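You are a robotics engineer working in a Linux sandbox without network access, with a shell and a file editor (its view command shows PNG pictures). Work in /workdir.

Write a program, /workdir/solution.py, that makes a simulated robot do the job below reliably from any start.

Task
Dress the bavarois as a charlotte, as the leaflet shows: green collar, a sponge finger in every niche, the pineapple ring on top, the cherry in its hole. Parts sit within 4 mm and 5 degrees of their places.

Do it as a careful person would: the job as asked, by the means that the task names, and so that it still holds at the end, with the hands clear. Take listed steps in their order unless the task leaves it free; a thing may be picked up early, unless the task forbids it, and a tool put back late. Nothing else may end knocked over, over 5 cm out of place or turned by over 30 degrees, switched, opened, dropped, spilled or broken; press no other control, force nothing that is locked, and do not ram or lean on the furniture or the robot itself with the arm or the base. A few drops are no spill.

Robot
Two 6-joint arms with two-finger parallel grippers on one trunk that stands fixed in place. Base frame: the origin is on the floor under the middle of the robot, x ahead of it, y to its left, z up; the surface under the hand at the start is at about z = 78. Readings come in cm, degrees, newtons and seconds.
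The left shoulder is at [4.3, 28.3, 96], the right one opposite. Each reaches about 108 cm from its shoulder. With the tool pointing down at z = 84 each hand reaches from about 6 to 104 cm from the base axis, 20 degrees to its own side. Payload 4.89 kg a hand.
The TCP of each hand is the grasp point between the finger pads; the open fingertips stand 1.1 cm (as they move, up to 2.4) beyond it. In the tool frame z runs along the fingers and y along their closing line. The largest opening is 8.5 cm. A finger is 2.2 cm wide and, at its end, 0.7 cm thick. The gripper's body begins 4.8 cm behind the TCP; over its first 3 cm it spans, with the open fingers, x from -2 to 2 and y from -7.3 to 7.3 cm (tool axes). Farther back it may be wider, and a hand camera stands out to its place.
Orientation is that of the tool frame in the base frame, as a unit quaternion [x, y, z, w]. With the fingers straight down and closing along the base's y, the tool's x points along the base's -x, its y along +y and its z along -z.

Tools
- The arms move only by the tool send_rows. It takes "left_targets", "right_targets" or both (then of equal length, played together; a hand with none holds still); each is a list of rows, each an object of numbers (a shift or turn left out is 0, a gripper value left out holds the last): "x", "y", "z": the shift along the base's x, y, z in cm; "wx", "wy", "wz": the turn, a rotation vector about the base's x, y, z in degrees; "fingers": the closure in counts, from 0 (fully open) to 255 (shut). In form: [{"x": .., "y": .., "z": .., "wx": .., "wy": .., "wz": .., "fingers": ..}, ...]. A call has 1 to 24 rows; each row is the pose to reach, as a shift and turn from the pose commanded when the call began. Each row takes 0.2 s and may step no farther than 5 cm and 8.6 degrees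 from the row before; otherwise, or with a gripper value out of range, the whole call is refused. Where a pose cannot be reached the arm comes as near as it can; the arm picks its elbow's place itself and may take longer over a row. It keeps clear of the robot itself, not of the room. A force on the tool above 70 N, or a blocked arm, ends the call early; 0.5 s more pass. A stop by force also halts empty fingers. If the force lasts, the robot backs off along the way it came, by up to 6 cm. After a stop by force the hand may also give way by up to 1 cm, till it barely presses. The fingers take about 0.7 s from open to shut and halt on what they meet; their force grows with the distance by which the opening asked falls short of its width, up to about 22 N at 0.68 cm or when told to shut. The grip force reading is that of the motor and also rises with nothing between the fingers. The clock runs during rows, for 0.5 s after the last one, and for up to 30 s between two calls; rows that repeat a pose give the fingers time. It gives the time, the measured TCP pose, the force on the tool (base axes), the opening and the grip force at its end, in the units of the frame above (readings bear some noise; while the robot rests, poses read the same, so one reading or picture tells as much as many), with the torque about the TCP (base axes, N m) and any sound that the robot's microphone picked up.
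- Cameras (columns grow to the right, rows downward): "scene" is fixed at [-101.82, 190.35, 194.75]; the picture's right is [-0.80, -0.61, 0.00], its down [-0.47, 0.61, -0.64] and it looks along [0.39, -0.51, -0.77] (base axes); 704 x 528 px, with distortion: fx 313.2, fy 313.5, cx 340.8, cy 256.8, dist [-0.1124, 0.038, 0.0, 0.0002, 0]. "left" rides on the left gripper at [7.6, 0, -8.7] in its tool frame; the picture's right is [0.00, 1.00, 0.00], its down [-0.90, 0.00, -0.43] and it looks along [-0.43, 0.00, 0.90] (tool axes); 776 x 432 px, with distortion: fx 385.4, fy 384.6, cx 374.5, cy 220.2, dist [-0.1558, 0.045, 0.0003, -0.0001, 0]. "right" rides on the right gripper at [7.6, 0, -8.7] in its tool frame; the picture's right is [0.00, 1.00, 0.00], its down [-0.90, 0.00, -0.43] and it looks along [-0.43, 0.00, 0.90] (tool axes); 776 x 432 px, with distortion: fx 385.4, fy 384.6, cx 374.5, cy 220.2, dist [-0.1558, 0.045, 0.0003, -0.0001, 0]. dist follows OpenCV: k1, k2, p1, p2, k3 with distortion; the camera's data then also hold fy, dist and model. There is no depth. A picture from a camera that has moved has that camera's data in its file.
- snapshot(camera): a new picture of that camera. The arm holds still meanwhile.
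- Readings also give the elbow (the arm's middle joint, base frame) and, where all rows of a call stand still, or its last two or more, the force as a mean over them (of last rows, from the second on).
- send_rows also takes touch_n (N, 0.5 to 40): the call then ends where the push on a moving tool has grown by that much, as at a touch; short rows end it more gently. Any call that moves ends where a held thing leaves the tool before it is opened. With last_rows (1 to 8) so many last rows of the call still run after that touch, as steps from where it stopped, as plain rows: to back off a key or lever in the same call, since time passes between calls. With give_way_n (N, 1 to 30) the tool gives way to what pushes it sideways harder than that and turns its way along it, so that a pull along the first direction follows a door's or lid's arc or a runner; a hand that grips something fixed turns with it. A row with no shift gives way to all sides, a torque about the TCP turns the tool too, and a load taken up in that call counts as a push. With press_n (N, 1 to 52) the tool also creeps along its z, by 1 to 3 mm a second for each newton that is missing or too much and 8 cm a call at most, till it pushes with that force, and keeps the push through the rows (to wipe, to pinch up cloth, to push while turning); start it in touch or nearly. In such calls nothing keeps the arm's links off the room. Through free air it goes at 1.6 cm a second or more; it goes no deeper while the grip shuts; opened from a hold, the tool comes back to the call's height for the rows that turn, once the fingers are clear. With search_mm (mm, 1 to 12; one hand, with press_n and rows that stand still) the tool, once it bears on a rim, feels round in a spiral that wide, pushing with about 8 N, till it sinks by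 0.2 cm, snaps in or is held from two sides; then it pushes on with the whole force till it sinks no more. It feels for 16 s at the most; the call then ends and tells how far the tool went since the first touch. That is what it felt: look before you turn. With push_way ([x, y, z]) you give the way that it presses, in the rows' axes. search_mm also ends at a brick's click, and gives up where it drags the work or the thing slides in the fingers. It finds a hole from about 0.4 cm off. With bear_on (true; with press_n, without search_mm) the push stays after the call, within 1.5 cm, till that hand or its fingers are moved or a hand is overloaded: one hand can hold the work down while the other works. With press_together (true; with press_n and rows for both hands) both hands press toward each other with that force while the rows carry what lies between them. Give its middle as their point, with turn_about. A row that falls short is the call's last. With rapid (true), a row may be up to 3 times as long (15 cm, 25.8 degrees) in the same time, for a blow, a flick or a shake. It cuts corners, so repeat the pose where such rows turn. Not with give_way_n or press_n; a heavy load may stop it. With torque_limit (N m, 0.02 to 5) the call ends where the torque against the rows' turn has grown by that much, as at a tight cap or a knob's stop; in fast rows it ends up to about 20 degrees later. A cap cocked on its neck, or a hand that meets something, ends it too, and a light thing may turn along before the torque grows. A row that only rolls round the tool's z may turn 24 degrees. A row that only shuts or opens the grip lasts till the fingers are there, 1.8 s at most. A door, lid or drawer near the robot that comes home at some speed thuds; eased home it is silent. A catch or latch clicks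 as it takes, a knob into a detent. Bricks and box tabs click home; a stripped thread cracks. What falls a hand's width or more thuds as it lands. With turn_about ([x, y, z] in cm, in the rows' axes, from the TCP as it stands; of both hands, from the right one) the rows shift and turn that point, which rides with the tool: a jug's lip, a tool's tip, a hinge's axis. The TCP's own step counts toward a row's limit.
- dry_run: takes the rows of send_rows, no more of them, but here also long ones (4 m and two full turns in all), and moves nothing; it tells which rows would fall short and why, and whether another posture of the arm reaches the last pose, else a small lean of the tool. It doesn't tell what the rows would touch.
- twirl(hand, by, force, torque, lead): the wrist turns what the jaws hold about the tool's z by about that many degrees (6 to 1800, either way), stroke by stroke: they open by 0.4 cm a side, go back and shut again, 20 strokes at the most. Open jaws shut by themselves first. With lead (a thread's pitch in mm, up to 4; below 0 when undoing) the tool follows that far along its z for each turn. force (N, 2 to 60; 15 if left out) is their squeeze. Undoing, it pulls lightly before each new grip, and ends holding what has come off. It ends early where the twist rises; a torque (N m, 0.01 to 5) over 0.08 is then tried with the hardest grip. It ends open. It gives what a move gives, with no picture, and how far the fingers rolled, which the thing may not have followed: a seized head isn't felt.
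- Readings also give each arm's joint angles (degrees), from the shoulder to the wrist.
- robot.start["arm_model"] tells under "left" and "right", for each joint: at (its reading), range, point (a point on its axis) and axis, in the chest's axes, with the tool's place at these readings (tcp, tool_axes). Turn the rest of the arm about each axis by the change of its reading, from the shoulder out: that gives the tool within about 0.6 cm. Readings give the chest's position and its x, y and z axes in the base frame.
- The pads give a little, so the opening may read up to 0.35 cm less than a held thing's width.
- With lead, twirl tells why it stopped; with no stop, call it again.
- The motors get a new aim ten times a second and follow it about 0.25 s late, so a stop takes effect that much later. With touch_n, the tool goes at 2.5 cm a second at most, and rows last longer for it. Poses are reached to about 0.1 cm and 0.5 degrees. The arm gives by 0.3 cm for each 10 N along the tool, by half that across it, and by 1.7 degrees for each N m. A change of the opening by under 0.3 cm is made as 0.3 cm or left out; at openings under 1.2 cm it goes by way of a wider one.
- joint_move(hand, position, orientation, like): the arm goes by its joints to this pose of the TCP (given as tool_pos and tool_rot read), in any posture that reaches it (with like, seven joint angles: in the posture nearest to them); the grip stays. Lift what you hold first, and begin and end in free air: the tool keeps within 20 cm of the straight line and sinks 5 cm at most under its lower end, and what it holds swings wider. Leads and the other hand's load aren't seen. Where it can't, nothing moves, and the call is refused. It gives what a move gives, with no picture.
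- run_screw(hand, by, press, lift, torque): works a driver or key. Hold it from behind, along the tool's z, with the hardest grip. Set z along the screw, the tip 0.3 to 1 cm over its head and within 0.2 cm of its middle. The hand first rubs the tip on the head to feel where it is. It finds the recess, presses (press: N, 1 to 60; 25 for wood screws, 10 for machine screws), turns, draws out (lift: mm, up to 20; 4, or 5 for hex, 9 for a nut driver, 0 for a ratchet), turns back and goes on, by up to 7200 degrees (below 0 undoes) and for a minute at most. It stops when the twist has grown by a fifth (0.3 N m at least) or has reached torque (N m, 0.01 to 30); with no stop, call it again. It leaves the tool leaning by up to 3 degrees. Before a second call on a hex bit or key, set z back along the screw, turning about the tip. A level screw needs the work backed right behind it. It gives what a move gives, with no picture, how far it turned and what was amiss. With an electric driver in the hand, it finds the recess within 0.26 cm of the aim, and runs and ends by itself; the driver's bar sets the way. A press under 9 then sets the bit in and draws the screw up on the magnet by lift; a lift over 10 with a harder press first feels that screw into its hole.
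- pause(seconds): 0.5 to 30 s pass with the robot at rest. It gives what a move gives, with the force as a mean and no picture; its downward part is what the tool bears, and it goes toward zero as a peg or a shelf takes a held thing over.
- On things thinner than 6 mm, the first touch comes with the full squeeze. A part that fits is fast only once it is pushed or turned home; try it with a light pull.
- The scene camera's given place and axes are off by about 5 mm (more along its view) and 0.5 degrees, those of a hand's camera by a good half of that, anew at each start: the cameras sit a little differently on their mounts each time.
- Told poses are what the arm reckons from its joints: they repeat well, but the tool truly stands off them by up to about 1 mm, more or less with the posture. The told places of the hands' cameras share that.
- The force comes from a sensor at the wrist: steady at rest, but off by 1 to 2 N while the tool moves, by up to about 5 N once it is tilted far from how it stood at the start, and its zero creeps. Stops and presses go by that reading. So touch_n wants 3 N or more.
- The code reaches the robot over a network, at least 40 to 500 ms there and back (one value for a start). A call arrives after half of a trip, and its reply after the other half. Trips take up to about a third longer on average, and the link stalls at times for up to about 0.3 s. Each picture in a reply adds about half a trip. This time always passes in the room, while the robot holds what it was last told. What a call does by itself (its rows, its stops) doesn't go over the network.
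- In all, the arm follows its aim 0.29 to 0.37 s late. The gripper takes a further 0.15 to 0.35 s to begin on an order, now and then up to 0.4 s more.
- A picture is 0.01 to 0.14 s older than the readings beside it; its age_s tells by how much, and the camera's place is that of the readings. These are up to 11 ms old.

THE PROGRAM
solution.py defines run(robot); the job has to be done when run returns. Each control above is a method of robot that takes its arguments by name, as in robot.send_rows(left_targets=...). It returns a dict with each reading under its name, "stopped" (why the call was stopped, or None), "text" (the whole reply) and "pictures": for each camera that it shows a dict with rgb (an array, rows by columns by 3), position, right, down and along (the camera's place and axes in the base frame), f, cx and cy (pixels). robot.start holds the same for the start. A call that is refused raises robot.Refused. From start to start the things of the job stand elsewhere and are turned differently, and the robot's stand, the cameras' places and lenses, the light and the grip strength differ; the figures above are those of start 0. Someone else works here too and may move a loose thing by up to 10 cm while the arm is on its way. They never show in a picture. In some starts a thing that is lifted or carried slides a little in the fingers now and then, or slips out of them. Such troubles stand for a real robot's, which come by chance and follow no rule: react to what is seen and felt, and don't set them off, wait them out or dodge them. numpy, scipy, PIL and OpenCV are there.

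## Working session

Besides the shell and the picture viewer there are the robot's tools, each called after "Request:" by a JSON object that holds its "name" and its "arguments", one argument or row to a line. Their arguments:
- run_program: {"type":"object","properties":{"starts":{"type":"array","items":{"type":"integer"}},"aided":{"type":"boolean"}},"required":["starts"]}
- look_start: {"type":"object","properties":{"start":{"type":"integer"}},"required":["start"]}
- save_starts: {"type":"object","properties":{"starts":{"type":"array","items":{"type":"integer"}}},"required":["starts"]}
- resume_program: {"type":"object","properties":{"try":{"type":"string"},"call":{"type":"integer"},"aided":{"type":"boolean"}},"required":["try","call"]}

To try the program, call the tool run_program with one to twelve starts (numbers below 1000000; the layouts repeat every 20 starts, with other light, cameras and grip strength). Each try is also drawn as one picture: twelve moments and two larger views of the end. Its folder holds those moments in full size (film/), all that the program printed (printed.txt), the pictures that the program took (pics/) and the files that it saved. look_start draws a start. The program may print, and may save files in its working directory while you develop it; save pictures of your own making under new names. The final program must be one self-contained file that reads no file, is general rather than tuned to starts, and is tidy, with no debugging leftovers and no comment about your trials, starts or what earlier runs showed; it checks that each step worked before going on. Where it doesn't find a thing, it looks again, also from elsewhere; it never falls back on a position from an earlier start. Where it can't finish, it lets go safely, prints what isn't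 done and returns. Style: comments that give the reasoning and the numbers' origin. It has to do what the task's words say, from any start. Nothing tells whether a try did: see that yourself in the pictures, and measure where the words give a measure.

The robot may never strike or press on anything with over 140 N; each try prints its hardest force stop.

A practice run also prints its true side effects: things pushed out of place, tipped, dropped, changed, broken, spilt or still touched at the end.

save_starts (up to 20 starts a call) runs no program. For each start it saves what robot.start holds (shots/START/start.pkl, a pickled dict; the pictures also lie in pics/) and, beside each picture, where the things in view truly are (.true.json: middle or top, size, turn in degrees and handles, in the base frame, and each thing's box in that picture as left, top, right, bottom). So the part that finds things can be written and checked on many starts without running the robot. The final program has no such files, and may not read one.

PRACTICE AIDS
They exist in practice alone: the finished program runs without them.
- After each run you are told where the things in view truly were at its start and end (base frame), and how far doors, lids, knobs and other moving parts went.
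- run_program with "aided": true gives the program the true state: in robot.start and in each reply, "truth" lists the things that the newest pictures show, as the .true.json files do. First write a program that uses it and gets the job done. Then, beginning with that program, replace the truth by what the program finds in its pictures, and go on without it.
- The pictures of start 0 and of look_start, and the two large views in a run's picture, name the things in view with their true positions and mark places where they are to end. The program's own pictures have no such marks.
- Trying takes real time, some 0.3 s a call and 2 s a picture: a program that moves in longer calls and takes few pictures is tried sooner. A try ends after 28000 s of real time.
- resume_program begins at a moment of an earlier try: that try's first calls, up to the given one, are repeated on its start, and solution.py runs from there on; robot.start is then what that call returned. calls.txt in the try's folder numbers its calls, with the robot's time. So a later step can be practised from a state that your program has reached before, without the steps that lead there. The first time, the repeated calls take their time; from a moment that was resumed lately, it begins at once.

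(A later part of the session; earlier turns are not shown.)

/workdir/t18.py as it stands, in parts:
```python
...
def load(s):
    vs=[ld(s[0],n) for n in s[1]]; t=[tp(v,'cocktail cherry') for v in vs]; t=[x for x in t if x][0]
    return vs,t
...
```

```bash
cd /workdir && cat src/p3_find.py src/p4_hand.py
```

```text
# ----------------------------------------------------------------------------
# Finding things by colour
# ----------------------------------------------------------------------------
# A pattern says which colours lie (or, with "no", do not lie) in bands round a
# thing's middle, at a height over it.  For an oblong thing the bands run round a
# box.  The leaflet shows all parts too, but on paper instead of bare ground.
Band = namedtuple("Band", "height inner outer colours weight", defaults=(1.0,))
Pattern = namedtuple("Pattern", "bands box", defaults=(None,))
GROUND = "wood slate teal"
DISH_PATTERN = Pattern([Band(1.5, 7.7, 8.7, "grey cream green"), Band(1.5, 7.7, 8.7, "no wood", 0.5),
                        Band(7.0, 0, 3.3, "cream yellow"), Band(0.5, 10, 11.5, GROUND)])
HOLDER_PATTERN = Pattern([Band(3, -1.6, -0.3, "teal sponge"), Band(3, -4, -0.3, "teal", 0.5),
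                          Band(3, 1.5, 3, "no teal slate")], np.divide(HOLDER_SIZE[:2], 2))
COLLAR_PATTERN = Pattern([Band(0.3, 6.7, 7.1, "near green"), Band(0, 0, 5, "no green"),
                          Band(-1, 9.5, 11, GROUND, 0.5)])
RING_PATTERN = Pattern([Band(0.4, 1.9, 3.2, "yellow"), Band(0, 4.5, 5.5, "no yellow"),
                        Band(0, 5, 7, GROUND, 0.5)])
CHERRY_PATTERN = Pattern([Band(0, 0, 0.7, "red"), Band(0, 1.8, 2.5, "no red"),
                          Band(0, 2, 4, GROUND, 0.5)])
BOARD_PATTERN = Pattern([Band(1, 0, 6.5, "slate"), Band(1, 0, 12, "slate", 0.5)])
CELL = 0.35
MAP = np.stack(np.meshgrid(np.arange(30, 100, CELL), np.arange(-80, 55, CELL), indexing="ij"), -1)


def plan(view, colours, z):
    """A colour's likeness laid out on the map at height z, and where the view shows that."""
    words = colours.split()
    likeness = view.likeness([word for word in words if word not in ("no", "near")])
    pixels = view.project(np.dstack([MAP, np.full(MAP.shape[:2], z)]))
    if "near" in words:                  # a thin thing counts for 0.6 cm round it
        reach = int(0.6 * view.focal[0] / (view.eye.p[2] - z))
        likeness = cv2.dilate(likeness, cv2.getStructuringElement(cv2.MORPH_ELLIPSE,
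                                                                  (2 * reach + 1,) * 2))
    shown = np.float32(view.unhidden(pixels))
    values = view.sample(likeness, pixels)
    return np.float32(1 - values if "no" in words else values) * shown, shown


def spot(view, pattern, z):
    """The pattern's best matches in a view for a thing at height z, as (score, pose)."""
    plans = [plan(view, band.colours, z + band.height) for band in pattern.bands]
    matches = []
    for yaw in [0] if pattern.box is None else range(0, 180, 8):
        score = 1.0
        for band, (values, shown) in zip(pattern.bands, plans):
            size = int((band.outer + (0 if pattern.box is None else np.hypot(*pattern.box) + 2)) / CELL)
            grid = np.moveaxis(np.mgrid[-size:size + 1, -size:size + 1], 0, -1) * CELL
            if pattern.box is None:
                radius = np.linalg.norm(grid, axis=2)
            else:
                radius = np.max(abs(grid @ turn(yaw * Z)[:2, :2]) - pattern.box, axis=2)
            kernel = np.float32((radius >= band.inner) & (radius <= band.outer))
            total, area = (cv2.filter2D(each, -1, kernel / kernel.sum(),
                                        borderType=cv2.BORDER_CONSTANT) for each in (values, shown))
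            # A quarter of a band may be out of sight at no cost.
            score = score * (1 - band.weight + band.weight * total / np.maximum(area, 0.75))
        score = cv2.GaussianBlur(score, (0, 0), 1.0)
        peaks = (score > 0.3) & (score == cv2.dilate(score, np.ones((15, 15), np.uint8)))
        matches += [(float(score[i, j]), Pose((*MAP[i, j], z), turn(yaw * Z)))
                    for i, j in np.argwhere(peaks)]
    return distinct(matches)


def distinct(matches):
    """Best first, and only the best of those that lie together."""
    kept = []
    for score, pose in sorted(matches, key=lambda match: -match[0]):
        if all(np.linalg.norm((pose.p - other.p)[:2]) > 4 for _, other in kept):
            kept.append((score, pose))
    return kept


# ----------------------------------------------------------------------------
# The hands
# ----------------------------------------------------------------------------
class Setback(Exception):
    """Something did not go as planned; the step may be tried again."""


def counts(opening):
    """The closure that gives an opening: 0 is 8.5 cm, 255 is shut."""
    return int(round(255 * (1 - opening / 8.5)))


def gripper_points(opening):
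    """Points on the jaws, the body, the wrist and the camera, in the tool frame."""
    return np.vstack(jaw_solids(opening) + [circle(4.5, z, 12) for z in (-9, -14, -19, -24)]
                     + [corners((5.5, 9.6), (-3, 0, 3), (-7, -11))])


def tool_yaw(pose):
    return wrap(bearing(pose.R[:, 1]) - 90)


def backed(tool, distance):
    """The tool's pose, drawn back along its fingers."""
    return tool.moved(-distance * tool.axis)


class Hand:
    """One arm with its gripper and camera."""

    def __init__(self, robot, side):
        self.robot, self.side, self.reading = robot, side, robot.start
        self.aim = self.pose           # the commanded pose, from which rows are counted
        self.camera = Camera(robot.start["pictures"][side], self.pose)
        self.shoulder = np.add(robot.start["chest position"],
                               robot.start["arm_model"][side]["point"][0])
        self.source = None             # the tool's pose where it took what it now holds

    @property
    def pose(self):
        return Pose(self.reading[self.side + "_tool_pos"],
                    Rotation.from_quat(self.reading[self.side + "_tool_rot"]).as_matrix())

    @property
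    def opening(self):
        return self.reading[self.side + "_width"]

    @property
    def squeeze(self):
        return self.reading[self.side + "_finger_force"]

    def overreach(self, tool):
        """By how much a pose is too far.  The wrist lies 24.2 cm behind the TCP; the arm's
        two long links make 83.7 cm and its offsets 8.9 cm, of which 2 cm are kept spare."""
        wrist = backed(tool, 24.2).p - self.shoulder
        return np.hypot(*wrist[:2]) - 6.9 - np.sqrt(max(83.7 ** 2 - wrist[2] ** 2, 0))

    def picture(self):
        picture = self.robot.snapshot(camera=self.side)["pictures"][self.side]
        return View(picture, self.camera, self.opening)

    def send(self, rows, **options):
        self.reading = self.robot.send_rows(**{self.side + "_targets": rows}, **options)
        if self.reading["stopped"]:
            self.aim = self.pose
        return not self.reading["stopped"]

    def move(self, goal, step=3.0, touch=None, opening=None):
        """Goes straight to a pose in rows of that step; tells whether it got there."""
        options = {} if touch is None else {"touch_n": touch}
        fingers = {} if opening is None else {"fingers": counts(opening)}
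        while True:
            way = np.r_[goal.p - self.aim.p, turn_of(goal.R @ self.aim.R.T)]
            count = int(max(np.linalg.norm(way[:3]) / step, np.linalg.norm(way[3:]) / 8)) + 1
            # Two more rows at the goal let the arm settle; a call takes 24 at most.
            shares = np.minimum(np.arange(1, min(count + 2, 24) + 1) / count, 1)
            if not self.send([dict(zip(("x", "y", "z", "wx", "wy", "wz"), map(float, way * share)),
                                   **fingers) for share in shares], **options):
                return False
            self.aim = self.aim.moved(way[:3] * shares[-1], way[3:] * shares[-1])
            miss = np.r_[self.pose.p - self.aim.p, turn_of(self.pose.R @ self.aim.R.T)]
            if np.linalg.norm(miss[:3]) > 0.6 or np.linalg.norm(miss[3:]) > 2.5:
                self.aim = self.pose     # a pose that is missed is no longer the commanded one
                return False
            if touch is None:            # in free air the readings keep the sum from drifting
                self.aim = self.aim.moved(0.25 * miss[:3], 0.25 * miss[3:])
            if shares[-1] == 1:
                return True

    def travel(self, goal, height, opening=None):
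        """Goes up to a safe height, across, and down to a pose."""
        start = Pose((*self.aim.p[:2], max(self.aim.p[2], height)), self.aim.R)
        over = Pose((*goal.p[:2], max(goal.p[2], height)), goal.R)
        legs = [start, over, goal]
        if abs(tool_yaw(over) - tool_yaw(start)) > 135:   # the wrist cannot turn round the back
            legs.insert(1, Pose((start.p + over.p) / 2,
                                pointing_down((tool_yaw(over) + tool_yaw(start)) / 2)))
        return all(self.move(leg, opening=opening) for leg in legs
                   if leg is goal and opening is not None or not self.is_at(leg))

    def is_at(self, pose):
        return (np.linalg.norm(pose.p - self.aim.p) < 0.15
                and np.linalg.norm(turn_of(pose.R @ self.aim.R.T)) < 0.6)

    def jaws(self, closure):
        if not self.send([{"fingers": int(closure)}]):
            self.reading = self.robot.pause(seconds=1.0)    # the jaws may still be on their way

    def pinch(self, widest, narrowest, force):
        """Takes hold of a soft thing.  Asked for a millimetre less than the thing's width
        the jaws would press with 20 N, so they try one count (0.33 mm) after another.
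        They make no change under 3 mm, hence the step back in between."""
        for closure in range(counts(widest), counts(narrowest) + 1):
            self.jaws(closure)
            if self.squeeze >= force:
                return True
            self.jaws(closure - 12)
        return False
```

```bash
cd /workdir && sed -n 1,340p src/p5_job.py
```

```text
# ----------------------------------------------------------------------------
# The job
# ----------------------------------------------------------------------------
# size: radius and half height.  gape: the opening on the way down.  pinch: the range of
# openings in which the jaws meet it, and a force that holds it; None for a full squeeze.
# bite: how far the fingertips reach below its middle.  play: how far it may shift and
# turn in the jaws.  solid: what it hides of the dish.
Part = namedtuple("Part", "name pattern shape size gape pinch bite play solid")
COLLAR_PART = Part("collar", COLLAR_PATTERN, collar_shape(),
                   (COLLAR_OUT, COLLAR_H / 2), 1.4, None, 0.3, (0.1, 0.1, 0.4, 2, 2, 2), None)
RING_PART = Part("pineapple ring", RING_PATTERN, ring_shape(),
                 (RING_OUT, RING_H / 2), 8.5, (7.27, 6.9, 1.5), 0.3, (0.2, 0.2, 0.2, 3, 3, 3), RING)
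CHERRY_PART = Part("cherry", CHERRY_PATTERN, convex_shape(BALL, "red"),
                   (1.1, 1.0), 3.6, (2.13, 1.8, 0.8), 0.55, (0.1, 0.1, 0.2, 0.01, 0.01, 0.01), BALL)
SPONGE_PART = Part("sponge finger", None, convex_shape(SPONGE, "sponge"),
                   (1.3, SPONGE_H / 2), 2.4, (1.13, 0.97, 1.5), 1.9 - SPONGE_H / 2,
                   (0.15, 0.15, 0.1, 0.5, 0.5, 0.1), SPONGE)
LOOSE = (COLLAR_PART, RING_PART, CHERRY_PART)

TALLEST = POCKET_Z + SPONGE_H      # sponge fingers, in the dish or the holder
LEAFLET_SLOPE = 0.36               # its face leans back by 9.6 cm over its 26.5 cm
LEAFLET_H = 26.5
PARKING = {"left": (38, 40, 105), "right": (38, -44, 105)}
# Poses from which the cameras cover the table between them, the fingertips above the
# leaflet.  The left hand stays near the robot, as a fridge stands at the table's left end.
SURVEY = [("left", (46, 14, 114), 8), ("right", (42, -10, 112), 0), ("right", (64, -10, 112), 0),
          ("right", (64, -45, 112), 0), ("right", (42, -45, 112), 0)]
ANY_YAW = (0, -20, 20, -45, 45, -70, 70, 90)       # for a round part, the handiest first
# A pocket leaves a sponge finger 0.1 cm each way.  Where its foot catches on the edge, it is
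# tried by these steps aside: first along its width, which the camera judges least well.
SIDESTEPS = [(0, 0), (0.15, 0), (-0.15, 0), (0, 0.15), (0, -0.15), (0.3, 0), (-0.3, 0),
             (0.2, 0.15), (-0.2, 0.15), (0.2, -0.15), (-0.2, -0.15)]


def gap(first, second):
    """The level distance between two poses."""
    return float(np.linalg.norm((first.p - second.p)[:2]))


def note(*words):
    pass


class Charlotte:
    def __init__(self, robot):
        self.left, self.right = Hand(robot, "left"), Hand(robot, "right")
        self.dish = self.holder = None
        self.places = {}           # where the loose parts were last seen, by name
        self.seated = set()        # the loose parts that are in their places, by name
        self.filled = set()        # the niches with a sponge finger
        self.stock = set()         # the holder's slots with one
        self.holder_seen_by = None

    # ---- where things are, and are to be ----

    @property
    def table(self):
        return TABLE_Z if self.dish is None else self.dish.p[2]

    def seat(self, part):
        return self.dish.raised(part.size[1] + (LEDGE_Z if part is COLLAR_PART else CREAM_Z))

    def niche(self, k):
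        """The pose of a sponge finger in a niche: its width lies along the bavarois,
        and its y points inward."""
        return (self.dish @ Pose(R=turn(360 / NICHES * k * Z))
                @ Pose((NICHE_R, 0, POCKET_Z + SPONGE_H / 2), turn(90 * Z)))

    def slot(self, k):
        return self.holder @ Pose((*SLOTS[k], SLOT_Z + SPONGE_H / 2))

    def dressing(self, but=None):
        """The solids that stand in the dish so far."""
        ring = [self.seat(RING_PART)(RING)] if RING_PART.name in self.seated else []
        return ring + [self.niche(k)(SPONGE) for k in self.filled if k != but]

    def clearance(self, tool, opening, part=None, behind=-np.inf):
        """How far the hand stays from all known things but the part it is after.
        The leaflet stands behind the dish, and behind any part that lies farther back."""
        points = tool(gripper_points(opening))
        posts = [(self.dish.p, PLATE_R, PLATE_Z), (self.dish.p, WALL_R, WALL_Z),
                 (self.dish.p, CREAM_R, CREAM_Z)]
        posts += [(self.niche(k).p, SPONGE_W / 2, TALLEST) for k in self.filled]
        posts += [(self.holder((x, 0, 0)), 6.0, TALLEST) for x in (-7, -3.5, 0, 3.5, 7)]
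        for each in LOOSE:
            pose = self.seat(each) if each.name in self.seated else self.places.get(each.name)
            if each is not part and pose is not None:
                posts.append((pose.p, each.size[0], pose.p[2] - self.table + each.size[1] + 0.5))
        height = points[:, 2] - self.table
        gaps = [np.maximum(np.linalg.norm((points - middle)[:, :2], axis=1) - radius, height - top)
                for middle, radius, top in posts]
        foot = max(self.dish.p[0] + PLATE_R, behind)
        gaps.append(np.maximum(foot + LEAFLET_SLOPE * height - points[:, 0], height - LEAFLET_H))
        return float(np.min(gaps))

    # ---- moving and looking ----

    def safe_height(self, hand):
        """The TCP's height at which the fingertips (2.5 cm lower) pass over all things with
        1 cm to spare; a sponge finger hangs 7 cm lower still."""
        return self.table + TALLEST + (3.5 if hand.source is None else 10.5)

    def park(self, hand):
        hand.travel(Pose(PARKING[hand.side], pointing_down()), self.safe_height(hand))

    def go(self, hand, goal, opening=None):
        """Takes an empty hand to a pose, with the other one out of its way."""
        self.park(self.left if hand is self.right else self.right)
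        if hand.overreach(goal) > 0.5 or not hand.travel(goal, self.safe_height(hand), opening):
            raise Setback(f"the {hand.side} hand did not get to {np.round(goal.p)}")

    def viewpoint(self, hand, target, distance, yaw, pitch):
        """The tool's pose that aims the camera at a point, drawn in to where the arm reaches."""
        eye = Pose(R=pointing_down(yaw, pitch)) @ hand.camera.on_tool
        tool = Pose(target - distance * eye.axis - eye.p, pointing_down(yaw, pitch))
        while max(hand.overreach(tool), hand.overreach(tool.raised(4))) > 0:
            tool = tool.moved(0.5 * unit((hand.shoulder - tool.p) * (1, 1, 0)))
        return tool

    def look(self, hand, target, distance, yaw=0, pitch=0, behind=-np.inf):
        """A picture of a point; from farther off where the hand would have no room."""
        tool = self.viewpoint(hand, target, distance, yaw, pitch)
        while self.clearance(tool, 8.5, behind=behind) < 1.5:
            distance += 1.5
            tool = self.viewpoint(hand, target, distance, yaw, pitch)
        self.go(hand, tool, 8.5)
        return hand.picture()

    def survey(self, attempt):
        """Pictures of the whole table; each attempt takes them from other places."""
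        shift, yaw = [((0, 0, 0), 0), ((-3, -9, 2), 25), ((2, 6, 0), -25)][attempt % 3]
        views = []
        for side, place, pitch in SURVEY:
            hand = getattr(self, side)
            self.go(hand, Pose(np.add(place, shift), pointing_down(yaw, pitch)), 8.5)
            views.append(hand.picture())
        return views

    # ---- dish and holder ----

    def best_standing(self, views, pattern, shape, yaws):
        """The match of a pattern in these views that the shape's outline bears out best."""
        matches = sorted(((score, pose, view) for view in views
                          for score, pose in spot(view, pattern, self.table)[:3]),
                         key=lambda match: -match[0])[:6]
        fits = [fit(shape(pose), pose.moved(0, yaw * Z), [view], STANDING, 1.2)
                for _, pose, view in matches for yaw in yaws]
        fits = [each for each in fits if each.support > 0.6 and each.count > 40]
        return max(fits, key=lambda each: each.support * each.count ** 0.25).pose if fits else None

    def find_dish(self, views):
        """Takes the dish's pose from these views, and keeps the niches' numbering."""
        def shape(pose):
            return dish_shape([solid + pose.p - self.dish.p for solid in self.dressing()])

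        pose = self.best_standing(views, DISH_PATTERN, shape, (0, 12, 24))
        if pose is not None:
            before = -90 if self.dish is None else self.dish.yaw
            self.dish = Pose(pose.p, turn((before + wrap(pose.yaw - before, 360 / NICHES)) * Z))
        return pose is not None

    def find_holder(self, views):
        def shape(pose):
            return holder_shape([(pose @ Pose((*xy, SLOT_Z + SPONGE_H / 2)))(SPONGE) for xy in SLOTS])

        pose = self.best_standing(views, HOLDER_PATTERN, shape, (0,))
        if pose is not None:
            self.holder = Pose(pose.p, turn((wrap(pose.yaw + 90, 180) - 90) * Z))
        return pose is not None

    def get_bearings(self):
        """Finds everything roughly."""
        for attempt in range(3):
            views = self.survey(attempt)
            if self.find_dish(views) and self.find_holder(views):
                for part in LOOSE:
                    self.places.update({part.name: pose for pose in self.leads(part, views)[:1]})
                note("bearings")
                return
        raise Setback("the dish or the holder is not to be seen")

    def calibrate(self, hand):
        """Finds the camera's error on its mount: seen from all round, the dish has to stay put.
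        The dish's pose then is the one that this arm's own readings give it."""
        target = self.dish.raised(3).p
        views = [self.look(hand, target, *way) for way in (
            (24, -90, 0), (27, -45, -15), (21, 0, 15), (27, 45, -15), (24, 90, 0), (22, 0, -5))]
        hand.camera.error = Pose()
        self.find_dish(views[-1:])
        result = fit(dish_shape(), self.dish, views, (2, 2, 0.01, 0.01, 0.01, 10), 1.0, True)
        note("calibrate", hand, result)
        if result.support < 0.7:
            raise Setback("the pictures of the dish do not agree")
        self.dish = result.pose

    def track_dish(self, views, solids=()):
        """Measures the dish again, as it slides at a light push; tells whether it was there."""
        result = fit(dish_shape(self.dressing() + list(solids)), self.dish, views,
                     (0.5, 0.5, 0.001, 0.001, 0.001, 0.7))
        note("track", views, result)
        if result.support < 0.5 or result.count < 25:
            return False
        self.dish = result.pose
        return True

    def view_dish(self, hand, yaws):
        """Pictures of the dish from some sides, and its pose from them."""
        for attempt in range(4):
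            views = [self.look(hand, self.dish.raised(5).p, 22, yaw, -5) for yaw in yaws]
            if self.track_dish(views):
                return views
            if not self.find_dish(views[-1:]):
                self.find_dish(self.survey(attempt))
        raise Setback("the dish is not to be found")

    def view_holder(self, hand):
        """Measures the holder with this hand's camera and sees which slots hold a finger."""
        for attempt in range(4):
            # The fingers are seen best against the holder: from above, and from its right.
            views = [self.look(hand, self.holder.raised(3).p, 29, yaw, -15) for yaw in (0, 60)]
            if self.find_holder(views):
                sponges = [self.slot(k)(SPONGE) for k in range(len(SLOTS))]
                result = fit(holder_shape(sponges), self.holder, views, STANDING)
                note("holder", hand, result)
                if result.support > 0.6:
                    self.holder, self.holder_seen_by = result.pose, hand
                    self.stock = {k for k in range(len(SLOTS)) if self.in_slot(k, views) is not None}
                    return
            else:
                self.find_holder(self.survey(attempt))
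        raise Setback("the holder is not to be found")

    def in_slot(self, k, views):
        """The pose of the finger that stands in a slot, or None."""
        others = [self.slot(j)(SPONGE) for j in (self.stock if len(views) == 1 else ()) if j != k]
        shape = convex_shape(SPONGE, "sponge", others, HOLDER_SIZE[2] - SLOT_Z - SPONGE_H / 2 + 0.4)
        result = fit(shape, self.slot(k), views, (0.05, 0.05, 0.02, 1, 1, 1), 0.4)
        note("slot", k, result)
        return result.pose if result.support > 0.3 else None

    # ---- loose parts ----

    def leads(self, part, views, z=None):
        """Where a part may lie by these views, the likeliest place first."""
        if z is None:
            z = self.table + 0.5 + part.size[1]        # between bare table and the 1 cm board
        return [pose for _, pose in distinct([match for view in views
                                              for match in spot(view, part.pattern, z)])]

    def measure(self, part, guess):
        """The pose of a part that lies within 12 cm of a guess, or None."""
        distance = 15 + 1.2 * part.size[0]
        for _ in range(3):                         # it may be moved between the pictures
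            first = self.look(self.right, guess.p, 27, 0, -10)
            near = [pose for pose in self.leads(part, [first], guess.p[2]) if gap(pose, guess) < 12]
            if not near:
                return None
            guess = fit(part.shape, near[0], [first], FREE, 1.0).pose
            views = [self.look(self.right, guess.p, distance, yaw) for yaw in (-40, 40)]
            result = fit(part.shape, guess, views, FREE, 1.0)
            note("measure", part, result)
            if result.support > 0.5:
                # What seems to hang in the air behind the dish is a picture on the leaflet.
                real = (result.pose.p[2] < self.table + 3.2
                        or result.pose.p[0] < self.dish.p[0] + PLATE_R)
                return result.pose if real else None
        return None

    def locate(self, part):
        """Measures a part where it was last seen, else wherever the table shows it."""
        guesses = [self.places[part.name]] if part.name in self.places else []
        for attempt in range(4):
            for guess in guesses:
                self.places[part.name] = guess
                pose = self.measure(part, guess)
                if pose is not None:
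                    self.places[part.name] = pose
                    return pose
                del self.places[part.name]
            if attempt < 3:
                guesses = self.leads(part, self.survey(attempt))[:3]
        raise Setback(f"the {part.name} is not to be found")

    # ---- taking and setting down ----

    def grasp(self, part, pose, yaw):
        """The tool's pose for taking a part: along its axis, the collar by its wall."""
        axes = swing(Z, Z if part is CHERRY_PART else pose.axis) @ pointing_down(yaw)
        aside = (COLLAR_IN + COLLAR_OUT) / 2 if part is COLLAR_PART else 0
        width = part.pinch[0] if part.pinch else 0.3
        tool = Pose(pose.p, axes) @ Pose((0, -aside, part.bite - fingertip(width)))
        return self.above_ring(tool) if part is CHERRY_PART else tool

    def above_ring(self, tool):
        """The jaws do not fit into the ring's hole, so round the cherry they stay 1 mm above it."""
        lowest = self.seat(RING_PART).p[2] + RING_H / 2 + 0.1 + fingertip(CHERRY_PART.pinch[0])
        return tool.raised(max(lowest - tool.p[2], 0)) if gap(tool, self.dish) < RING_OUT else tool

    def roomiest(self, part, pose, yaws):
        """Of the grasps at these yaws, the first with 1.5 cm of room, else the roomiest."""
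        def room(tool):
            return min(1.5, self.clearance(tool, part.gape, part, pose.p[0] + part.size[0]))
        return max((self.grasp(part, pose, yaw) for yaw in yaws), key=room)

    def take(self, hand, part, pose, tool, check):
        """Takes a part that was seen at a pose, and gives that pose in the tool frame.
        check(view) tells whether it is still there; it is asked before the jaws go down
        round the part, and again before they close."""
        self.go(hand, backed(tool, 4.5), part.gape)
        if not check(hand.picture()):
            raise Setback(f"the {part.name} is no longer where it was")
        if not hand.move(tool, 0.4, touch=4):
            raise Setback(f"the jaws met something on their way to the {part.name}")
        if part is not SPONGE_PART and not check(hand.picture()):
            raise Setback(f"the {part.name} is not between the jaws")
        if part.pinch is None:
            hand.jaws(255)
        if not (hand.pinch(*part.pinch) if part.pinch else hand.opening > 0.1):
            raise Setback(f"the jaws did not get hold of the {part.name}")
        hand.source = tool
        note("took", hand, part)
        return tool.inverse() @ pose

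    def take_loose(self, part, pose, yaws):
        def check(view):
            result = fit(part.shape, pose, [view], SHIFTING)
            note("check", part, result, gap(result.pose, pose))
            return result.support > 0.4 and gap(result.pose, pose) < 0.3
        return self.take(self.right, part, pose, self.roomiest(part, pose, yaws), check)

    def in_hand(self, hand, part, held, view):
        """Measures how a part now sits in the jaws, in which it may have sagged or slid down.
        A slide has to show clearly to be believed."""
        results = [(fit(part.shape, (view.tool @ held).raised(-slide), [view], part.play), slide)
                   for slide in (0, 0.4, 0.8, 1.2)]
        result = max(results, key=lambda each: each[0].support - 0.15 * each[1])[0]
        note("in hand", hand, part, result, held, view.tool.inverse() @ result.pose,
             [round(each[0].support, 2) for each in results])
        if result.support < 0.35:
            raise Setback(f"the {part.name} is not in the jaws")
```

```bash
cd /workdir && sed -n 340,650p src/p5_job.py; cat devtail.py; cat off.py; cat t29.py
```

```text
            raise Setback(f"the {part.name} is not in the jaws")
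        return view.tool.inverse() @ result.pose

    def carry(self, hand, part, held, goal):
        """Carries a part to a pose of the tool.  A light grip may be taken for a loss,
        so a stop on the way is followed by a look."""
        for _ in range(3):
            if hand.travel(goal, self.safe_height(hand)):
                return
            self.in_hand(hand, part, held, hand.picture())
        raise Setback(f"the {part.name} could not be carried to its place")

    def placing(self, part, held, seat, yaw):
        """The tool's pose that has a held part upright at a seat."""
        axes = pointing_down(yaw)
        if part is not CHERRY_PART:
            axes = swing(axes @ held.axis, Z) @ axes
        return Pose(seat.p - axes @ held.p, axes)

    def sight_dish(self, hand, part, held, view):
        """Measures the dish past a held part; tells whether it has stayed where it was."""
        before = self.dish
        if self.track_dish([view], [] if part.solid is None else [(view.tool @ held)(part.solid)]):
            return gap(before, self.dish) < 0.5
        self.find_dish([view])
        return False

    def bring(self, hand, part, held, placing, hover):
        """Brings a part over its seat, and gives its pose in the tool frame as seen there.
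        placing(held) is the tool's pose at the seat, by the dish's present pose."""
        for _ in range(3):
            self.carry(hand, part, held, placing(held).raised(hover))
            view = hand.picture()
            held = self.in_hand(hand, part, held, view)
            if self.sight_dish(hand, part, held, view):
                return held
        raise Setback("the dish is not where it was")

    def approach(self, hand, tool):
        """Lines up at the present height, then comes down to a pose short of the seat."""
        if not (hand.move(Pose((*tool.p[:2], hand.aim.p[2]), tool.R), 1.0)
                and hand.move(tool, 1.0, touch=4)):
            raise Setback("something is in the way above the seat")

    def lower(self, hand, tool, clear, sidesteps=((0, 0),)):
        """Lowers what the hand holds by touch, from a height at which it is still clear."""
        for sidestep in sidesteps:
            goal = tool @ Pose((*sidestep, 0))
            hand.move(goal.raised(clear), 0.5)
            hand.move(goal, 0.2, touch=3)
            note("lowered", hand, sidestep, hand.pose.p - goal.p)
            if hand.pose.p[2] < goal.p[2] + 0.7:
                return
        raise Setback("the part does not go down to its seat")

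    def release(self, hand, opening, rise=6.0):
        hand.jaws(counts(opening))
        hand.source = None
        hand.move(hand.aim.raised(rise), 1.5)

    def let_go(self, hand):
        """Frees a hand after a setback: what it still holds goes back to where it came from."""
        hand.reading = hand.robot.pause(seconds=1.0)
        if hand.source is not None and hand.squeeze > 0.4 and hand.opening > 0.1:
            if hand.travel(hand.source.raised(3), self.safe_height(hand)):
                try:
                    self.lower(hand, hand.source, 3, SIDESTEPS)
                except Setback as setback:
                    print(f"Putting back: {setback}")
        if hand.source is not None:
            hand.jaws(counts(min(max(hand.opening + 0.7, 1.3), 8.5)))
            hand.source = None
        hand.move(Pose((*hand.aim.p[:2], max(hand.aim.p[2], self.safe_height(hand))), hand.aim.R), 1.5)

    # ---- the steps ----

    def inspect(self, part, shape, freedom):
        """Looks at a part on the dish; gives its pose as seen from its seat."""
        self.seated.add(part.name)
        views = self.view_dish(self.right, (-45, 45))
        self.seated.remove(part.name)
        self.places[part.name] = self.seat(part)
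        result = fit(shape, self.seat(part), views, freedom, 0.8)
        note("inspect", part, result, self.seat(part).inverse() @ result.pose)
        if result.support < 0.4:
            raise Setback(f"the {part.name} is not at its place")
        return self.seat(part).inverse() @ result.pose

    def set_collar(self):
        part, hand = COLLAR_PART, self.right

        def yaw():      # the inner jaw has room only in front of one of the bavarois' flats
            return wrap(self.dish.yaw + 90, 360 / NICHES)

        def placing(held):
            return self.placing(part, held, self.seat(part), yaw())

        held = self.take_loose(part, self.locate(part), [yaw() + 36 * k for k in (0, -1, 1, -2, 2)])
        tool = placing(self.bring(hand, part, held, placing, 7))
        self.approach(hand, tool.raised(1.5))
        self.lower(hand, tool.raised(-0.3), 1.5, SIDESTEPS)
        self.release(hand, 1.25)
        error = self.inspect(part, collar_shape(self.dish), (1, 1, 0.5, 3, 3, 3))
        # Caught on the wall, it would stand 0.6 cm higher at one side.
        if gap(error, Pose()) > 0.25 or error(circle(COLLAR_OUT, 0, 36))[:, 2].max() > 0.25:
            raise Setback("the collar is not on its ledge")
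        self.seated.add(part.name)

    def set_ring(self):
        part, hand = RING_PART, self.right

        def placing(held):
            return self.placing(part, held, self.seat(part), 0)

        held = self.take_loose(part, self.locate(part), ANY_YAW)
        tool = placing(self.bring(hand, part, held, placing, 4))
        self.approach(hand, tool.raised(1.2))
        self.lower(hand, tool, 1.2)
        self.release(hand, 8.3)
        if gap(self.inspect(part, part.shape, SHIFTING), Pose()) > 0.25:
            raise Setback("the ring is not in the middle")
        self.seated.add(part.name)

    def take_sponge(self, hand, yaw):
        """Takes a finger from the holder, with the wrist turned about as it will be at this yaw."""
        if self.holder_seen_by is not hand:
            self.view_holder(hand)
        if not self.stock:
            raise Setback("the holder is empty")
        # The right hand reaches only the nearer slots, so the left begins with the others.
        slot = (min if hand is self.right else max)(
            self.stock, key=lambda k: self.right.overreach(self.slot(k)))
        pose = self.slot(slot)
        tool = self.grasp(SPONGE_PART, pose, pose.yaw if yaw < 0 else pose.yaw + 180)

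        def check(view):
            sponges = [self.slot(k)(SPONGE) for k in self.stock]
            result = fit(holder_shape(sponges), self.holder, [view], (0.2, 0.2, 0.01, 0.01, 0.01, 0.5))
            note("holder check", result, gap(result.pose, self.holder))
            return (result.support > 0.5 and gap(result.pose, self.holder) < 0.25
                    and self.in_slot(slot, [view]) is not None)

        held = self.take(hand, SPONGE_PART, pose, tool, check)
        self.stock.remove(slot)
        hand.move(tool.raised(3), 1.0)
        return held

    def set_sponge(self, k):
        part, yaw = SPONGE_PART, wrap(self.niche(k).yaw, 180)
        hover = self.grasp(part, self.niche(k), yaw).raised(10)
        hand = self.left if self.left.overreach(hover) < 0 else self.right

        def placing(held, outward=0.0):
            seat = self.niche(k) @ Pose((0, -outward, 0))
            return self.placing(part, held, seat, yaw + wrap(seat.yaw - yaw, 180))

        try:
            held = self.take_sponge(hand, yaw)
        finally:
            self.holder_seen_by = None             # after a setback it is looked at afresh
        clear = LEDGE_Z - POCKET_Z + 0.5
        for _ in range(3):
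            held = self.bring(hand, part, held, placing, 9.8)
            # Midway between bavarois and collar, the foot comes down to just above its pocket.
            # From there the camera's small errors tell least, as foot and pocket share them.
            self.approach(hand, placing(held, 0.15).raised(clear))
            if self.sight_dish(hand, part, held, hand.picture()):
                break
        else:
            raise Setback("the dish is not where it was")
        self.lower(hand, placing(held), clear, SIDESTEPS)
        self.release(hand, 1.7, 9.0)
        self.filled.add(k)
        view = hand.picture()
        self.track_dish([view])
        if not (self.in_niche(k, [view]) or self.in_niche(k, self.view_dish(hand, (-45, 45)))):
            self.filled.remove(k)
            raise Setback("the sponge finger does not stand in its niche")
        self.holder_seen_by = hand

    def in_niche(self, k, views):
        shape = convex_shape(SPONGE, "sponge", self.dressing(k), 0)
        result = fit(shape, self.niche(k), views, (0.1, 0.1, 0.1, 2, 2, 1), 0.5)
        note("niche", k, result, self.niche(k).inverse() @ result.pose)
        return result.support > 0.25

    def lie(self, pose):
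        """The pose of the cherry at this place with the way it lies, from close pictures."""
        self.places.pop(CHERRY_PART.name, None)    # the open jaws come down beside it
        views = [self.look(self.right, pose.p, 14, yaw, pitch, pose.p[0] + 1.1)
                 for yaw, pitch in ((-50, 30), (0, 30), (50, 30), (0, -20))]
        self.places[CHERRY_PART.name] = pose
        result = fit(CHERRY_PART.shape, pose, views, SHIFTING, 0.4)
        if result.support < 0.3:
            note("lie", CHERRY_PART, result)
            raise Setback("the cherry is no longer where it was")
        pose = Pose(result.pose.p, swing(Z, cherry_axis(views, result.pose.p)))
        note("axis", CHERRY_PART, Fit(pose, result.support, result.count), bearing(pose.axis))
        return pose

    def find_board(self):
        """The middle of the garnish board's top, which is bare once collar and ring are off."""
        for attempt in range(3):
            matches = distinct([match for view in self.survey(attempt)
                                for match in spot(view, BOARD_PATTERN, self.table)])
            if matches and matches[0][0] > 0.6:
                note("board", matches[0][0], matches[0][1])
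                return matches[0][1].raised(BOARD_Z)
        raise Setback("the garnish board is not to be found")

    def turn_cherry(self, pose, board):
        """Lays the cherry on the board, nearer to upright.  It is taken with its cap on the
        camera's side, so that the cap comes up as the hand leans over to the bare right;
        at 60 degrees the hand still clears the board.  Where that grasp is not to be had,
        the cherry is only laid down with its cap to the left."""
        part, hand = CHERRY_PART, self.right
        cap = 180 if pose.tilt > 170 else bearing(pose.axis)
        best = wrap(cap - 180)
        yaws = sorted((yaw for yaw in wrap(best + np.arange(0, 360, 15)) if abs(yaw) <= 135),
                      key=lambda yaw: abs(wrap(yaw - best, 180)) + abs(wrap(yaw - best)) / 100)
        held = self.take_loose(part, pose, yaws)
        askew = wrap(tool_yaw(hand.source) - best)
        axes = pointing_down(np.clip(wrap(askew - 90), -135, 135))
        if abs(askew) < 20:
            axes = turn(min(pose.tilt, 60) * X) @ axes
        note("turn", cap, askew, Pose(R=axes @ held.R).tilt)
        # The cherry, or a corner of the leaning fingertips, is to end 1 mm above the board.
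        depth = max(1.1, -np.min(((jaw_solids(2.1)[0] - held.p) @ axes.T)[:, 2]))
        tool = Pose(board.raised(depth + 0.1).p - axes @ held.p, axes)
        self.carry(hand, part, held, tool.raised(2))
        self.lower(hand, tool, 2)
        self.release(hand, 3.6)
        self.places[part.name] = board.raised(part.size[1])

    def set_cherry(self):
        part, hand = CHERRY_PART, self.right

        def placing(held):
            return self.above_ring(self.placing(part, held, self.seat(part), 0))

        board = None
        for _ in range(7):                         # from its cap to its foot takes three turns
            pose = self.lie(self.locate(part))
            if pose.tilt < 20:
                break
            board = board or self.find_board()
            self.turn_cherry(pose, board)
        else:
            raise Setback("the cherry does not stay on its foot")
        held = self.take_loose(part, pose, ANY_YAW)
        tool = placing(self.bring(hand, part, held, placing, 5))
        self.approach(hand, tool.raised(1.5))
        self.lower(hand, tool, 1.5)
        self.release(hand, 2.6)
        if gap(self.inspect(part, part.shape, SHIFTING), Pose()) > 0.5:
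            raise Setback("the cherry is not in its hole")
        if self.lie(self.seat(part)).tilt > 20:
            raise Setback("the cherry has tipped over in its hole")
        self.seated.add(part.name)

    def review(self):
        """A last look at the whole, as later steps may have disturbed earlier ones."""
        views = self.view_dish(self.right, (-60, 0, 60))
        faults = [f"sponge finger {k + 1}" for k in sorted(self.filled) if not self.in_niche(k, views)]
        sponges = [self.niche(k)(SPONGE) for k in self.filled]
        for part, shape in ((COLLAR_PART, collar_shape(self.dish, sponges)),
                            (RING_PART, ring_shape(sponges))):
            result = fit(shape, self.seat(part), views, SHIFTING)
            note("review", part, result)
            if part.name in self.seated and (result.support < 0.3
                                             or gap(result.pose, self.seat(part)) > 0.4):
                faults.append(part.name)
        if faults:
            raise Setback(f"no longer in place: {', '.join(faults)}")

    def attempt(self, name, step, *arguments, tries=5):
        """Does a step, again after a setback; tells whether it got done."""
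        for _ in range(tries):
            try:
                step(*arguments)
                return True
            except (Setback, self.right.robot.Refused) as setback:
                print(f"{name}: {setback}")
                note("setback", name, setback)
                for hand in (self.left, self.right):
                    self.let_go(hand)
        return False

    def dress(self):
        """The leaflet's steps.  The rest is left where the collar fails, as it could not be
        put on afterwards; the cherry is left where there is no ring to hold it."""
        if (self.attempt("finding the kit", self.get_bearings, tries=2)
                and all(self.attempt(f"{hand.side} camera", self.calibrate, hand)
                        for hand in (self.left, self.right))
                and self.attempt("collar", self.set_collar)):
            has_ring = self.attempt("pineapple ring", self.set_ring)
            for k in range(NICHES):
                self.attempt(f"sponge finger {k + 1}", self.set_sponge, k, tries=4)
            if has_ring:
                self.attempt("cherry", self.set_cherry)
            self.attempt("last look", self.review, tries=1)
        for hand in (self.left, self.right):
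            self.park(hand)
        missing = [part.name for part in LOOSE if part.name not in self.seated]
        missing += [f"sponge finger {k + 1}" for k in range(NICHES) if k not in self.filled]
        print(f"Not done: {', '.join(missing)}." if missing else "All parts are on the charlotte.")


def run(robot):
    Charlotte(robot).dress()


# ================= development harness =================
import pickle as _pk, time as _time, traceback as _tb
np.set_printoptions(precision=2, suppress=True, linewidth=250)
_LOG = open('log.txt', 'w'); _S = dict(n=0, truth=[], t=0, all={}, job=None, moved={})
def _log(*a): print(f"{_S['t']:6.1f}", *a, file=_LOG, flush=True)
_NAMES = {'collar': 'green collar', 'pineapple ring': 'pineapple ring', 'cherry': 'cocktail cherry', 'sponge finger': 'sponge finger'}
def _true(name, near):
    c = [t for t in _S['truth'] if t['name'] == name]
    if not c: return ''
    t = min(c, key=lambda t: np.linalg.norm(np.array(t['centre']) - near)); d = near - np.array(t['centre'])
    if name in ('bavarois dish', 'biscuit holder'): d = d[:2]
    return f" [err {d} yaw {t['yaw']} tilt {t['tilt']}]"
def _fmt(w):
    if isinstance(w, Fit): return f"fit({w.pose.p} yaw {w.pose.yaw:.1f} tilt {w.pose.tilt:.1f} sup {w.support:.2f} n {w.count})"
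    if isinstance(w, Pose): return f"P({w.p} ax {w.axis})"
    if isinstance(w, Hand): return f"{w.side}(w {w.opening} f {w.squeeze})"
    if isinstance(w, Part): return w.name
    if isinstance(w, list) and w and isinstance(w[0], View): return f"{len(w)}v"
    if isinstance(w, float): return f"{w:.2f}"
    return str(w)
def note(*words):
    f = [w for w in words if isinstance(w, Fit)]; p = [w for w in words if isinstance(w, Part)]; extra = ''
    name = _NAMES[p[0].name] if p else {'calibrate': 'bavarois dish', 'track': 'bavarois dish', 'holder': 'biscuit holder', 'holder check': 'biscuit holder', 'slot': 'sponge finger', 'niche': 'sponge finger'}.get(words[0])
    if f and name: extra = _true(name, f[0].pose.p)
    if words[0] == 'calibrate': extra += f" mount {words[1].camera.error.p} {turn_of(words[1].camera.error.R)}"
    if words[0] == 'bearings':
        j = _S['job']; extra = f"dish {_fmt(j.dish)} {j.dish.yaw:.0f} holder {_fmt(j.holder)} {j.holder.yaw:.0f} " + ' '.join(f"{k} {v.p}" for k, v in j.places.items())
    _log(f"#{_S['n']}", *map(_fmt, words), extra)
    if words[0] == 'setback':
        _S['sb'] = _S.get('sb', 0) + 1
        if _S['sb'] > globals().get('MAXSB', 8): raise _Quit()
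def _verdict():
    T = _S.get('final')
    if not T: return
    d = [t for t in T if t['name'] == 'bavarois dish'][0]; c = np.array(d['centre'][:2]); out = []; fs = []
    for t in T:
        z = {'green collar': 81.9, 'pineapple ring': 85.5, 'cocktail cherry': 85.9}.get(t['name']); p = np.array(t['centre'])
        if z: out.append(f"{t['name'][-6:]} {np.linalg.norm(p - (*c, z)):.2f}/{t['tilt']}")
        if t['name'] == 'sponge finger':
            b = d['yaw'] + 36 * round((bearing(p[:2] - c) - d['yaw']) / 36)
            fs.append((np.linalg.norm(p - (*(c + 5.75 * (turn(b * Z) @ X)[:2]), 83.15)), abs(wrap(t['yaw'] - b - 90, 180)), t['tilt']))
    _log('VERDICT', *out, 'fingers', len(fs), 'max off/yaw/tilt', np.max(fs, 0) if fs else '')
class _Quit(Exception): pass
class _Spy:
    def __init__(s, r): s.r = r; s.start = r.start; s.Refused = r.Refused; s.last = r.start
    def __getattr__(s, k):
        def call(**kw):
            out = getattr(s.r, k)(**kw); _S['t'] = out.get('time_s', _S['t']); _S['truth'] = out.get('truth') or []
            if sum(t['name'] == 'bavarois dish' for t in _S['truth']) and k == 'snapshot': _S['final'] = _S['truth']
            for t in _S['truth']:
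                if t['name'] in ('bavarois dish', 'biscuit holder', 'green collar', 'pineapple ring', 'cocktail cherry'):
                    o = _S['all'].get(t['name']); _S['all'][t['name']] = t; j = _S['job']
                    if o and j.left.source is None and j.right.source is None and np.linalg.norm(np.subtract(o['centre'], t['centre'])) > 0.6: _log('   MOVED', t['name'], o['centre'], t['centre'], t['tilt'])
            if k == 'snapshot':
                _S['n'] += 1; h = kw['camera']; hand = getattr(_S['job'], h); j = _S['job']
                p = dict(out['pictures'][h]); p['rgb'] = cv2.imencode('.png', p['rgb'], [cv2.IMWRITE_PNG_COMPRESSION, 1])[1]
                _pk.dump(dict(hand=h, picture=p, truth=_S['truth'], opening=hand.opening, error=(hand.camera.error.p, hand.camera.error.R), on_tool=(hand.camera.on_tool.p, hand.camera.on_tool.R), woods=hand.camera.woods,
                              dish=None if j.dish is None else (j.dish.p, j.dish.R), holder=None if j.holder is None else (j.holder.p, j.holder.R), filled=j.filled, stock=j.stock, seated=j.seated), open(f"v{_S['n']:03}.pkl", 'wb'))
            else:
                for h in ('left', 'right'):
                    rows = kw.get(h + '_targets')
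                    if rows and (out['stopped'] or 'heard' in out or (len(rows) == 1 and out[h + '_finger_force'] > 0.3)):
                        _log('   call', h, len(rows), rows[-1].get('fingers'), out[h + '_tool_pos'], 'w', out[h + '_width'], 'f', out[h + '_finger_force'], 'F', out[h + '_force'], (out['stopped'] or '')[:75], out.get('heard', ''))
            return out
        return call
def run(robot):
    t0 = _time.process_time(); job = _S['job'] = Charlotte(_Spy(robot))
    try: MAIN(job) if 'MAIN' in globals() else job.dress()
    except _Quit: print('dev quit')
    except Exception: _tb.print_exc(file=_LOG); _LOG.flush(); raise
    _verdict()
    _log('END cpu', round(_time.process_time() - t0), 'pics', _S['n'])
import pickle,glob,os,sys,time
exec(''.join(open(f).read() for f in sorted(glob.glob('/workdir/src/p[123]_*.py'))))
np.set_printoptions(precision=2,suppress=True,linewidth=200)
def cams(start):
    st=pickle.load(open(f'/workdir/shots/{start%20}/start.pkl','rb'))
    return {h:Camera(st['pictures'][h],Pose(st[h+'_tool_pos'],Rotation.from_quat(st[h+'_tool_rot']).as_matrix())) for h in('left','right')}
def lv(run,name,C):
    r=pickle.load(open(f'/workdir/runs/{run}/snap_{name}.pkl','rb')); h,p=list(r['pictures'].items())[0]
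    v=View(p,C[h],r['state'][h+'_width']); v.rgb=p['rgb']; v.truth=r.get('truth'); v.hand=h; return v
def tp(v,name,near=None,foot=False):
    c=[t for t in v.truth if t['name']==name]
    if not c: return None
    if near is not None: c.sort(key=lambda t:np.linalg.norm(np.array(t['centre'])-near))
    t=c[0]; p=np.array(t['centre'],float)
    if foot: p[2]=78
    P=Pose(p,turn(t['yaw']*Z)); P.t=t['tilt']; return P
def draw(v,shape,pose,r=170,sc=2.5,at=None,extra=()):
    u0=v.project(pose.p if at is None else at); M=np.array([[sc,0,-sc*(u0[0]-r)],[0,sc,-sc*(u0[1]-r)]])
    im=(255*(v.rgb[:,:,::-1]/255.)**0.75).astype(np.uint8).copy()
    cs,_=cv2.findContours(v.blind,cv2.RETR_LIST,cv2.CHAIN_APPROX_NONE); cv2.drawContours(im,cs,-1,(255,0,255),1)
    im=cv2.warpAffine(im,M,(int(2*r*sc),int(2*r*sc)),flags=cv2.INTER_CUBIC)
    for shape,pose in [(shape,pose),*extra]:
        t=trace(v,shape,pose,0.25)
        for u,o,f in zip(v.project(t.points),t.offsets,t.found):
            cv2.circle(im,tuple(np.round((u-u0+r)*sc).astype(int)),1,(255,0,0) if f and abs(o)<2*GRAIN else (0,0,255),-1)
    return im
def sheet(ims,cols,f='a.png'):
    ims=list(ims)
    while len(ims)%cols: ims.append(ims[0]*0)
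    cv2.imwrite('/workdir/'+f,np.vstack([np.hstack(ims[i:i+cols]) for i in range(0,len(ims),cols)]))
def ld(run,n):
    d=glob.glob(f'/workdir/runs/{run:03}_*')[0] if isinstance(run,int) else '/workdir/runs/'+run
    r=pickle.load(open(f'{d}/v{n:03}.pkl','rb')); p=dict(r['picture']); p['rgb']=cv2.imdecode(p['rgb'],1)
    C=Camera(p,Pose()); C.on_tool=Pose(*r['on_tool']); C.error=Pose(*r['error']); C.woods=list(r['woods'])
    v=View(p,C,r['opening']); v.rgb=p['rgb']; v.truth=r['truth']; v.hand=r['hand']; v.r=r
    v.dish=Pose(*r['dish']) if r['dish'] else None; v.holder=Pose(*r['holder']) if r['holder'] else None
    return v
exec(open('off.py').read())
vs=[ld('014_start70',n) for n in range(1,6)]
for name,pat,sh,yaws in (('dish',DISH_PATTERN,lambda p:dish_shape(),(0,12,24)),('holder',HOLDER_PATTERN,lambda pose:holder_shape([(pose @ Pose((*xy, SLOT_Z + SPONGE_H / 2)))(SPONGE) for xy in SLOTS]),(0,))):
    for i,v in enumerate(vs):
        for s,p in spot(v,pat,78)[:3]:
            print(name,i,'%.2f'%s,p.p,[ '%.2f/%d'%f[1:] for f in [fit(sh(p),p.moved(0,y*Z),[v],STANDING,1.2) for y in yaws]])
sheet([(255*(v.rgb[:,:,::-1]/255.)**0.8).astype(np.uint8) for v in vs[:3]+[ld('014_start70',6)]],2)
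```

```bash
cd /workdir && python t29.py; python - <<'E'
import json,glob
for s in range(20):
    f=glob.glob(f'/workdir/shots/{s}/pics/*scene*.true.json')[0]
    T=json.load(open(f)); T=T if isinstance(T,list) else T.get('things',T)
    out=[]
    for t in T:
        if t['name']!='sponge finger' and any(k in t['name'] for k in ('board','cherry','ring','collar','dish','holder','leaflet')):
            out.append(f"{t['name'][-6:]} {t['centre'][0]:.0f},{t['centre'][1]:.0f},{t['centre'][2]:.1f}/{t['yaw']:.0f}"+(f" {t['size']}" if 'board' in t['name'] and s==0 else ''))
    print(s,' | '.join(out))
E
```

```text
dish 0 0.66 [68.15  4.35 78.  ] ['1.00/159', '1.00/159', '1.00/159']
dish 0 0.37 [58.35 -3.35 78.  ] ['0.16/26', '0.16/26', '0.15/24']
dish 0 0.31 [53.45  2.25 78.  ] ['0.05/8', '0.07/11', '0.07/11']
dish 1 0.63 [67.1   3.65 78.  ] ['0.76/87', '0.76/87', '0.76/87']
dish 1 0.36 [ 68.85 -13.5   78.  ] ['0.04/6', '0.08/13', '0.06/9']
dish 1 0.35 [ 74.1 -18.4  78. ] ['0.10/13', '0.09/12', '0.10/14']
dish 2 0.66 [67.45  4.35 78.  ] ['0.68/113', '0.82/124', '0.82/124']
dish 2 0.39 [ 73.05 -13.5   78.  ] ['0.05/9', '0.07/11', '0.05/8']
dish 2 0.37 [ 75.85 -18.05  78.  ] ['0.07/11', '0.12/19', '0.12/20']
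dish 3 0.50 [ 78.3  -36.25  78.  ] ['0.04/6', '0.04/6', '0.06/9']
dish 3 0.49 [ 78.65 -29.95  78.  ] ['0.01/2', '0.01/2', '0.03/4']
dish 3 0.47 [ 65.35 -42.9   78.  ] ['0.05/8', '0.05/7', '0.06/9']
dish 4 0.69 [66.75  3.3  78.  ] ['0.77/98', '0.75/97', '0.76/98']
dish 4 0.52 [ 71.3 -33.8  78. ] ['0.06/8', '0.07/7', '0.13/13']
dish 4 0.50 [ 68.85 -40.45  78.  ] ['0.06/8', '0.04/5', '0.03/5']
holder 0 0.56 [64.3 26.4 78. ] ['0.92/24']
holder 0 0.42 [63.6 32.  78. ] ['0.35/22']
holder 0 0.33 [70.25 33.75 78.  ] ['0.16/11']
holder 1 0.44 [63.6  26.75 78.  ] ['0.00/8']
holder 1 0.35 [59.05 36.2  78.  ] ['0.00/0']
holder 1 0.33 [63.95 36.2  78.  ] ['0.00/0']
holder 2 0.45 [63.25 27.1  78.  ] ['0.64/21']
0 s dish 65,-5,81.4/-91 | collar 64,-43,79.9/75 | e ring 66,-23,79.6/84 | cherry 49,-5,79.0/137 | holder 60,18,79.5/-82 |  board 60,-33,78.5/-95 [27.0, 17.0, 1.0]
1 s dish 64,-3,81.4/-93 | collar 56,-42,80.1/-37 | e ring 63,-22,79.6/-96 | cherry 46,3,79.0/-44 | holder 59,22,79.5/-95 |  board 58,-30,78.5/-96
2 s dish 71,-2,81.4/-85 | collar 66,-40,80.1/-37 | e ring 80,-21,79.2/164 | cherry 57,-21,79.0/6 |  board 69,-29,78.5/-91 | holder 70,22,79.5/-90
3 s dish 71,0,81.4/-90 | collar 74,-40,80.0/-7 | e ring 78,-22,79.6/-77 | cherry 58,-20,79.0/-102 | holder 70,22,79.5/-90 |  board 71,-27,78.5/-84
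4 s dish 58,-6,81.4/-90 | collar 48,-37,80.1/180 | e ring 55,-24,79.6/95 | cherry 46,-11,79.0/55 | holder 54,18,79.5/-90 | eaflet 80,-6,91.3/-90
5 s dish 62,-6,81.4/-99 | collar 60,-45,80.1/-106 | e ring 69,-27,79.6/-49 | cherry 53,-24,80.0/-45 |  board 60,-35,78.5/-89 | eaflet 86,-6,91.3/-90
6 s dish 57,4,81.4/-88 | collar 59,-32,80.1/-135 | e ring 61,-13,79.6/-47 | cherry 43,8,79.0/-83 | holder 55,27,79.5/-91
7 s dish 64,-11,81.4/-90 | collar 54,-47,79.9/33 | e ring 52,-27,79.6/-128 | cherry 70,-28,79.0/-9 |  board 59,-38,78.5/-90
8 s dish 63,-12,81.4/-88 | collar 66,-46,80.1/101 | e ring 68,-29,79.6/-119 | cherry 50,-15,79.0/148 |  board 62,-39,78.5/-84 | holder 60,12,79.5/-90
9 s dish 64,-2,81.4/-90 | collar 62,-38,80.1/130 | e ring 49,5,78.6/170 | cherry 74,-19,79.0/-68 |  board 61,-30,78.5/-100 | holder 59,22,79.5/-91
10 s dish 68,5,81.4/-92 | collar 57,-33,79.9/67 | e ring 74,-14,79.3/-76 | cherry 56,-11,80.0/-130 |  board 63,-24,78.5/-92 | holder 64,28,79.5/-90
11 s dish 64,-16,81.4/-81 | collar 64,-52,80.1/107 | e ring 55,-34,79.6/169 | cherry 48,-17,79.0/50 | holder 59,8,79.5/-87
12 s dish 62,-10,81.4/-88 | collar 66,-54,79.8/-178 | e ring 67,-39,79.6/-21 | cherry 49,-8,79.0/-101 | holder 60,12,79.5/-90
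13 s dish 66,-11,81.4/-85 | collar 60,-45,80.1/-128 | e ring 72,-27,79.3/105 | cherry 52,-7,79.0/-125 | holder 64,12,79.5/-90
14 s dish 66,-12,81.4/-92 | collar 69,-44,80.1/166 | e ring 66,-29,79.6/-84 | cherry 52,-36,79.0/71 | holder 64,14,79.5/-91
15 s dish 69,-18,81.4/-91 | collar 66,-58,80.0/80 | e ring 74,-36,79.6/12 | cherry 53,-46,79.0/-84 | holder 64,7,79.5/-95 |  board 66,-44,78.5/-90
16 s dish 73,-0,81.4/-86 | collar 62,-41,79.8/-35 | e ring 73,-18,79.6/-58 | cherry 58,-28,79.0/-150 |  board 68,-28,78.5/-84 | holder 70,22,79.5/-90
17 s dish 71,-5,81.4/-90 | collar 71,-43,80.0/-39 | e ring 80,-21,79.3/-4 | cherry 57,-30,79.0/-129 |  board 70,-31,78.5/-94 | holder 69,19,79.5/-100
18 s dish 73,-2,81.4/-92 | collar 69,-41,80.1/51 | e ring 76,-19,79.6/18 | cherry 79,-26,79.0/-20 |  board 69,-28,78.5/-90 | holder 69,22,79.5/-93
19 s dish 60,-6,81.4/-86 | collar 57,-41,80.1/71 | e ring 44,-18,79.3/94 | cherry 41,-32,79.0/70 | holder 54,18,79.5/-90
```

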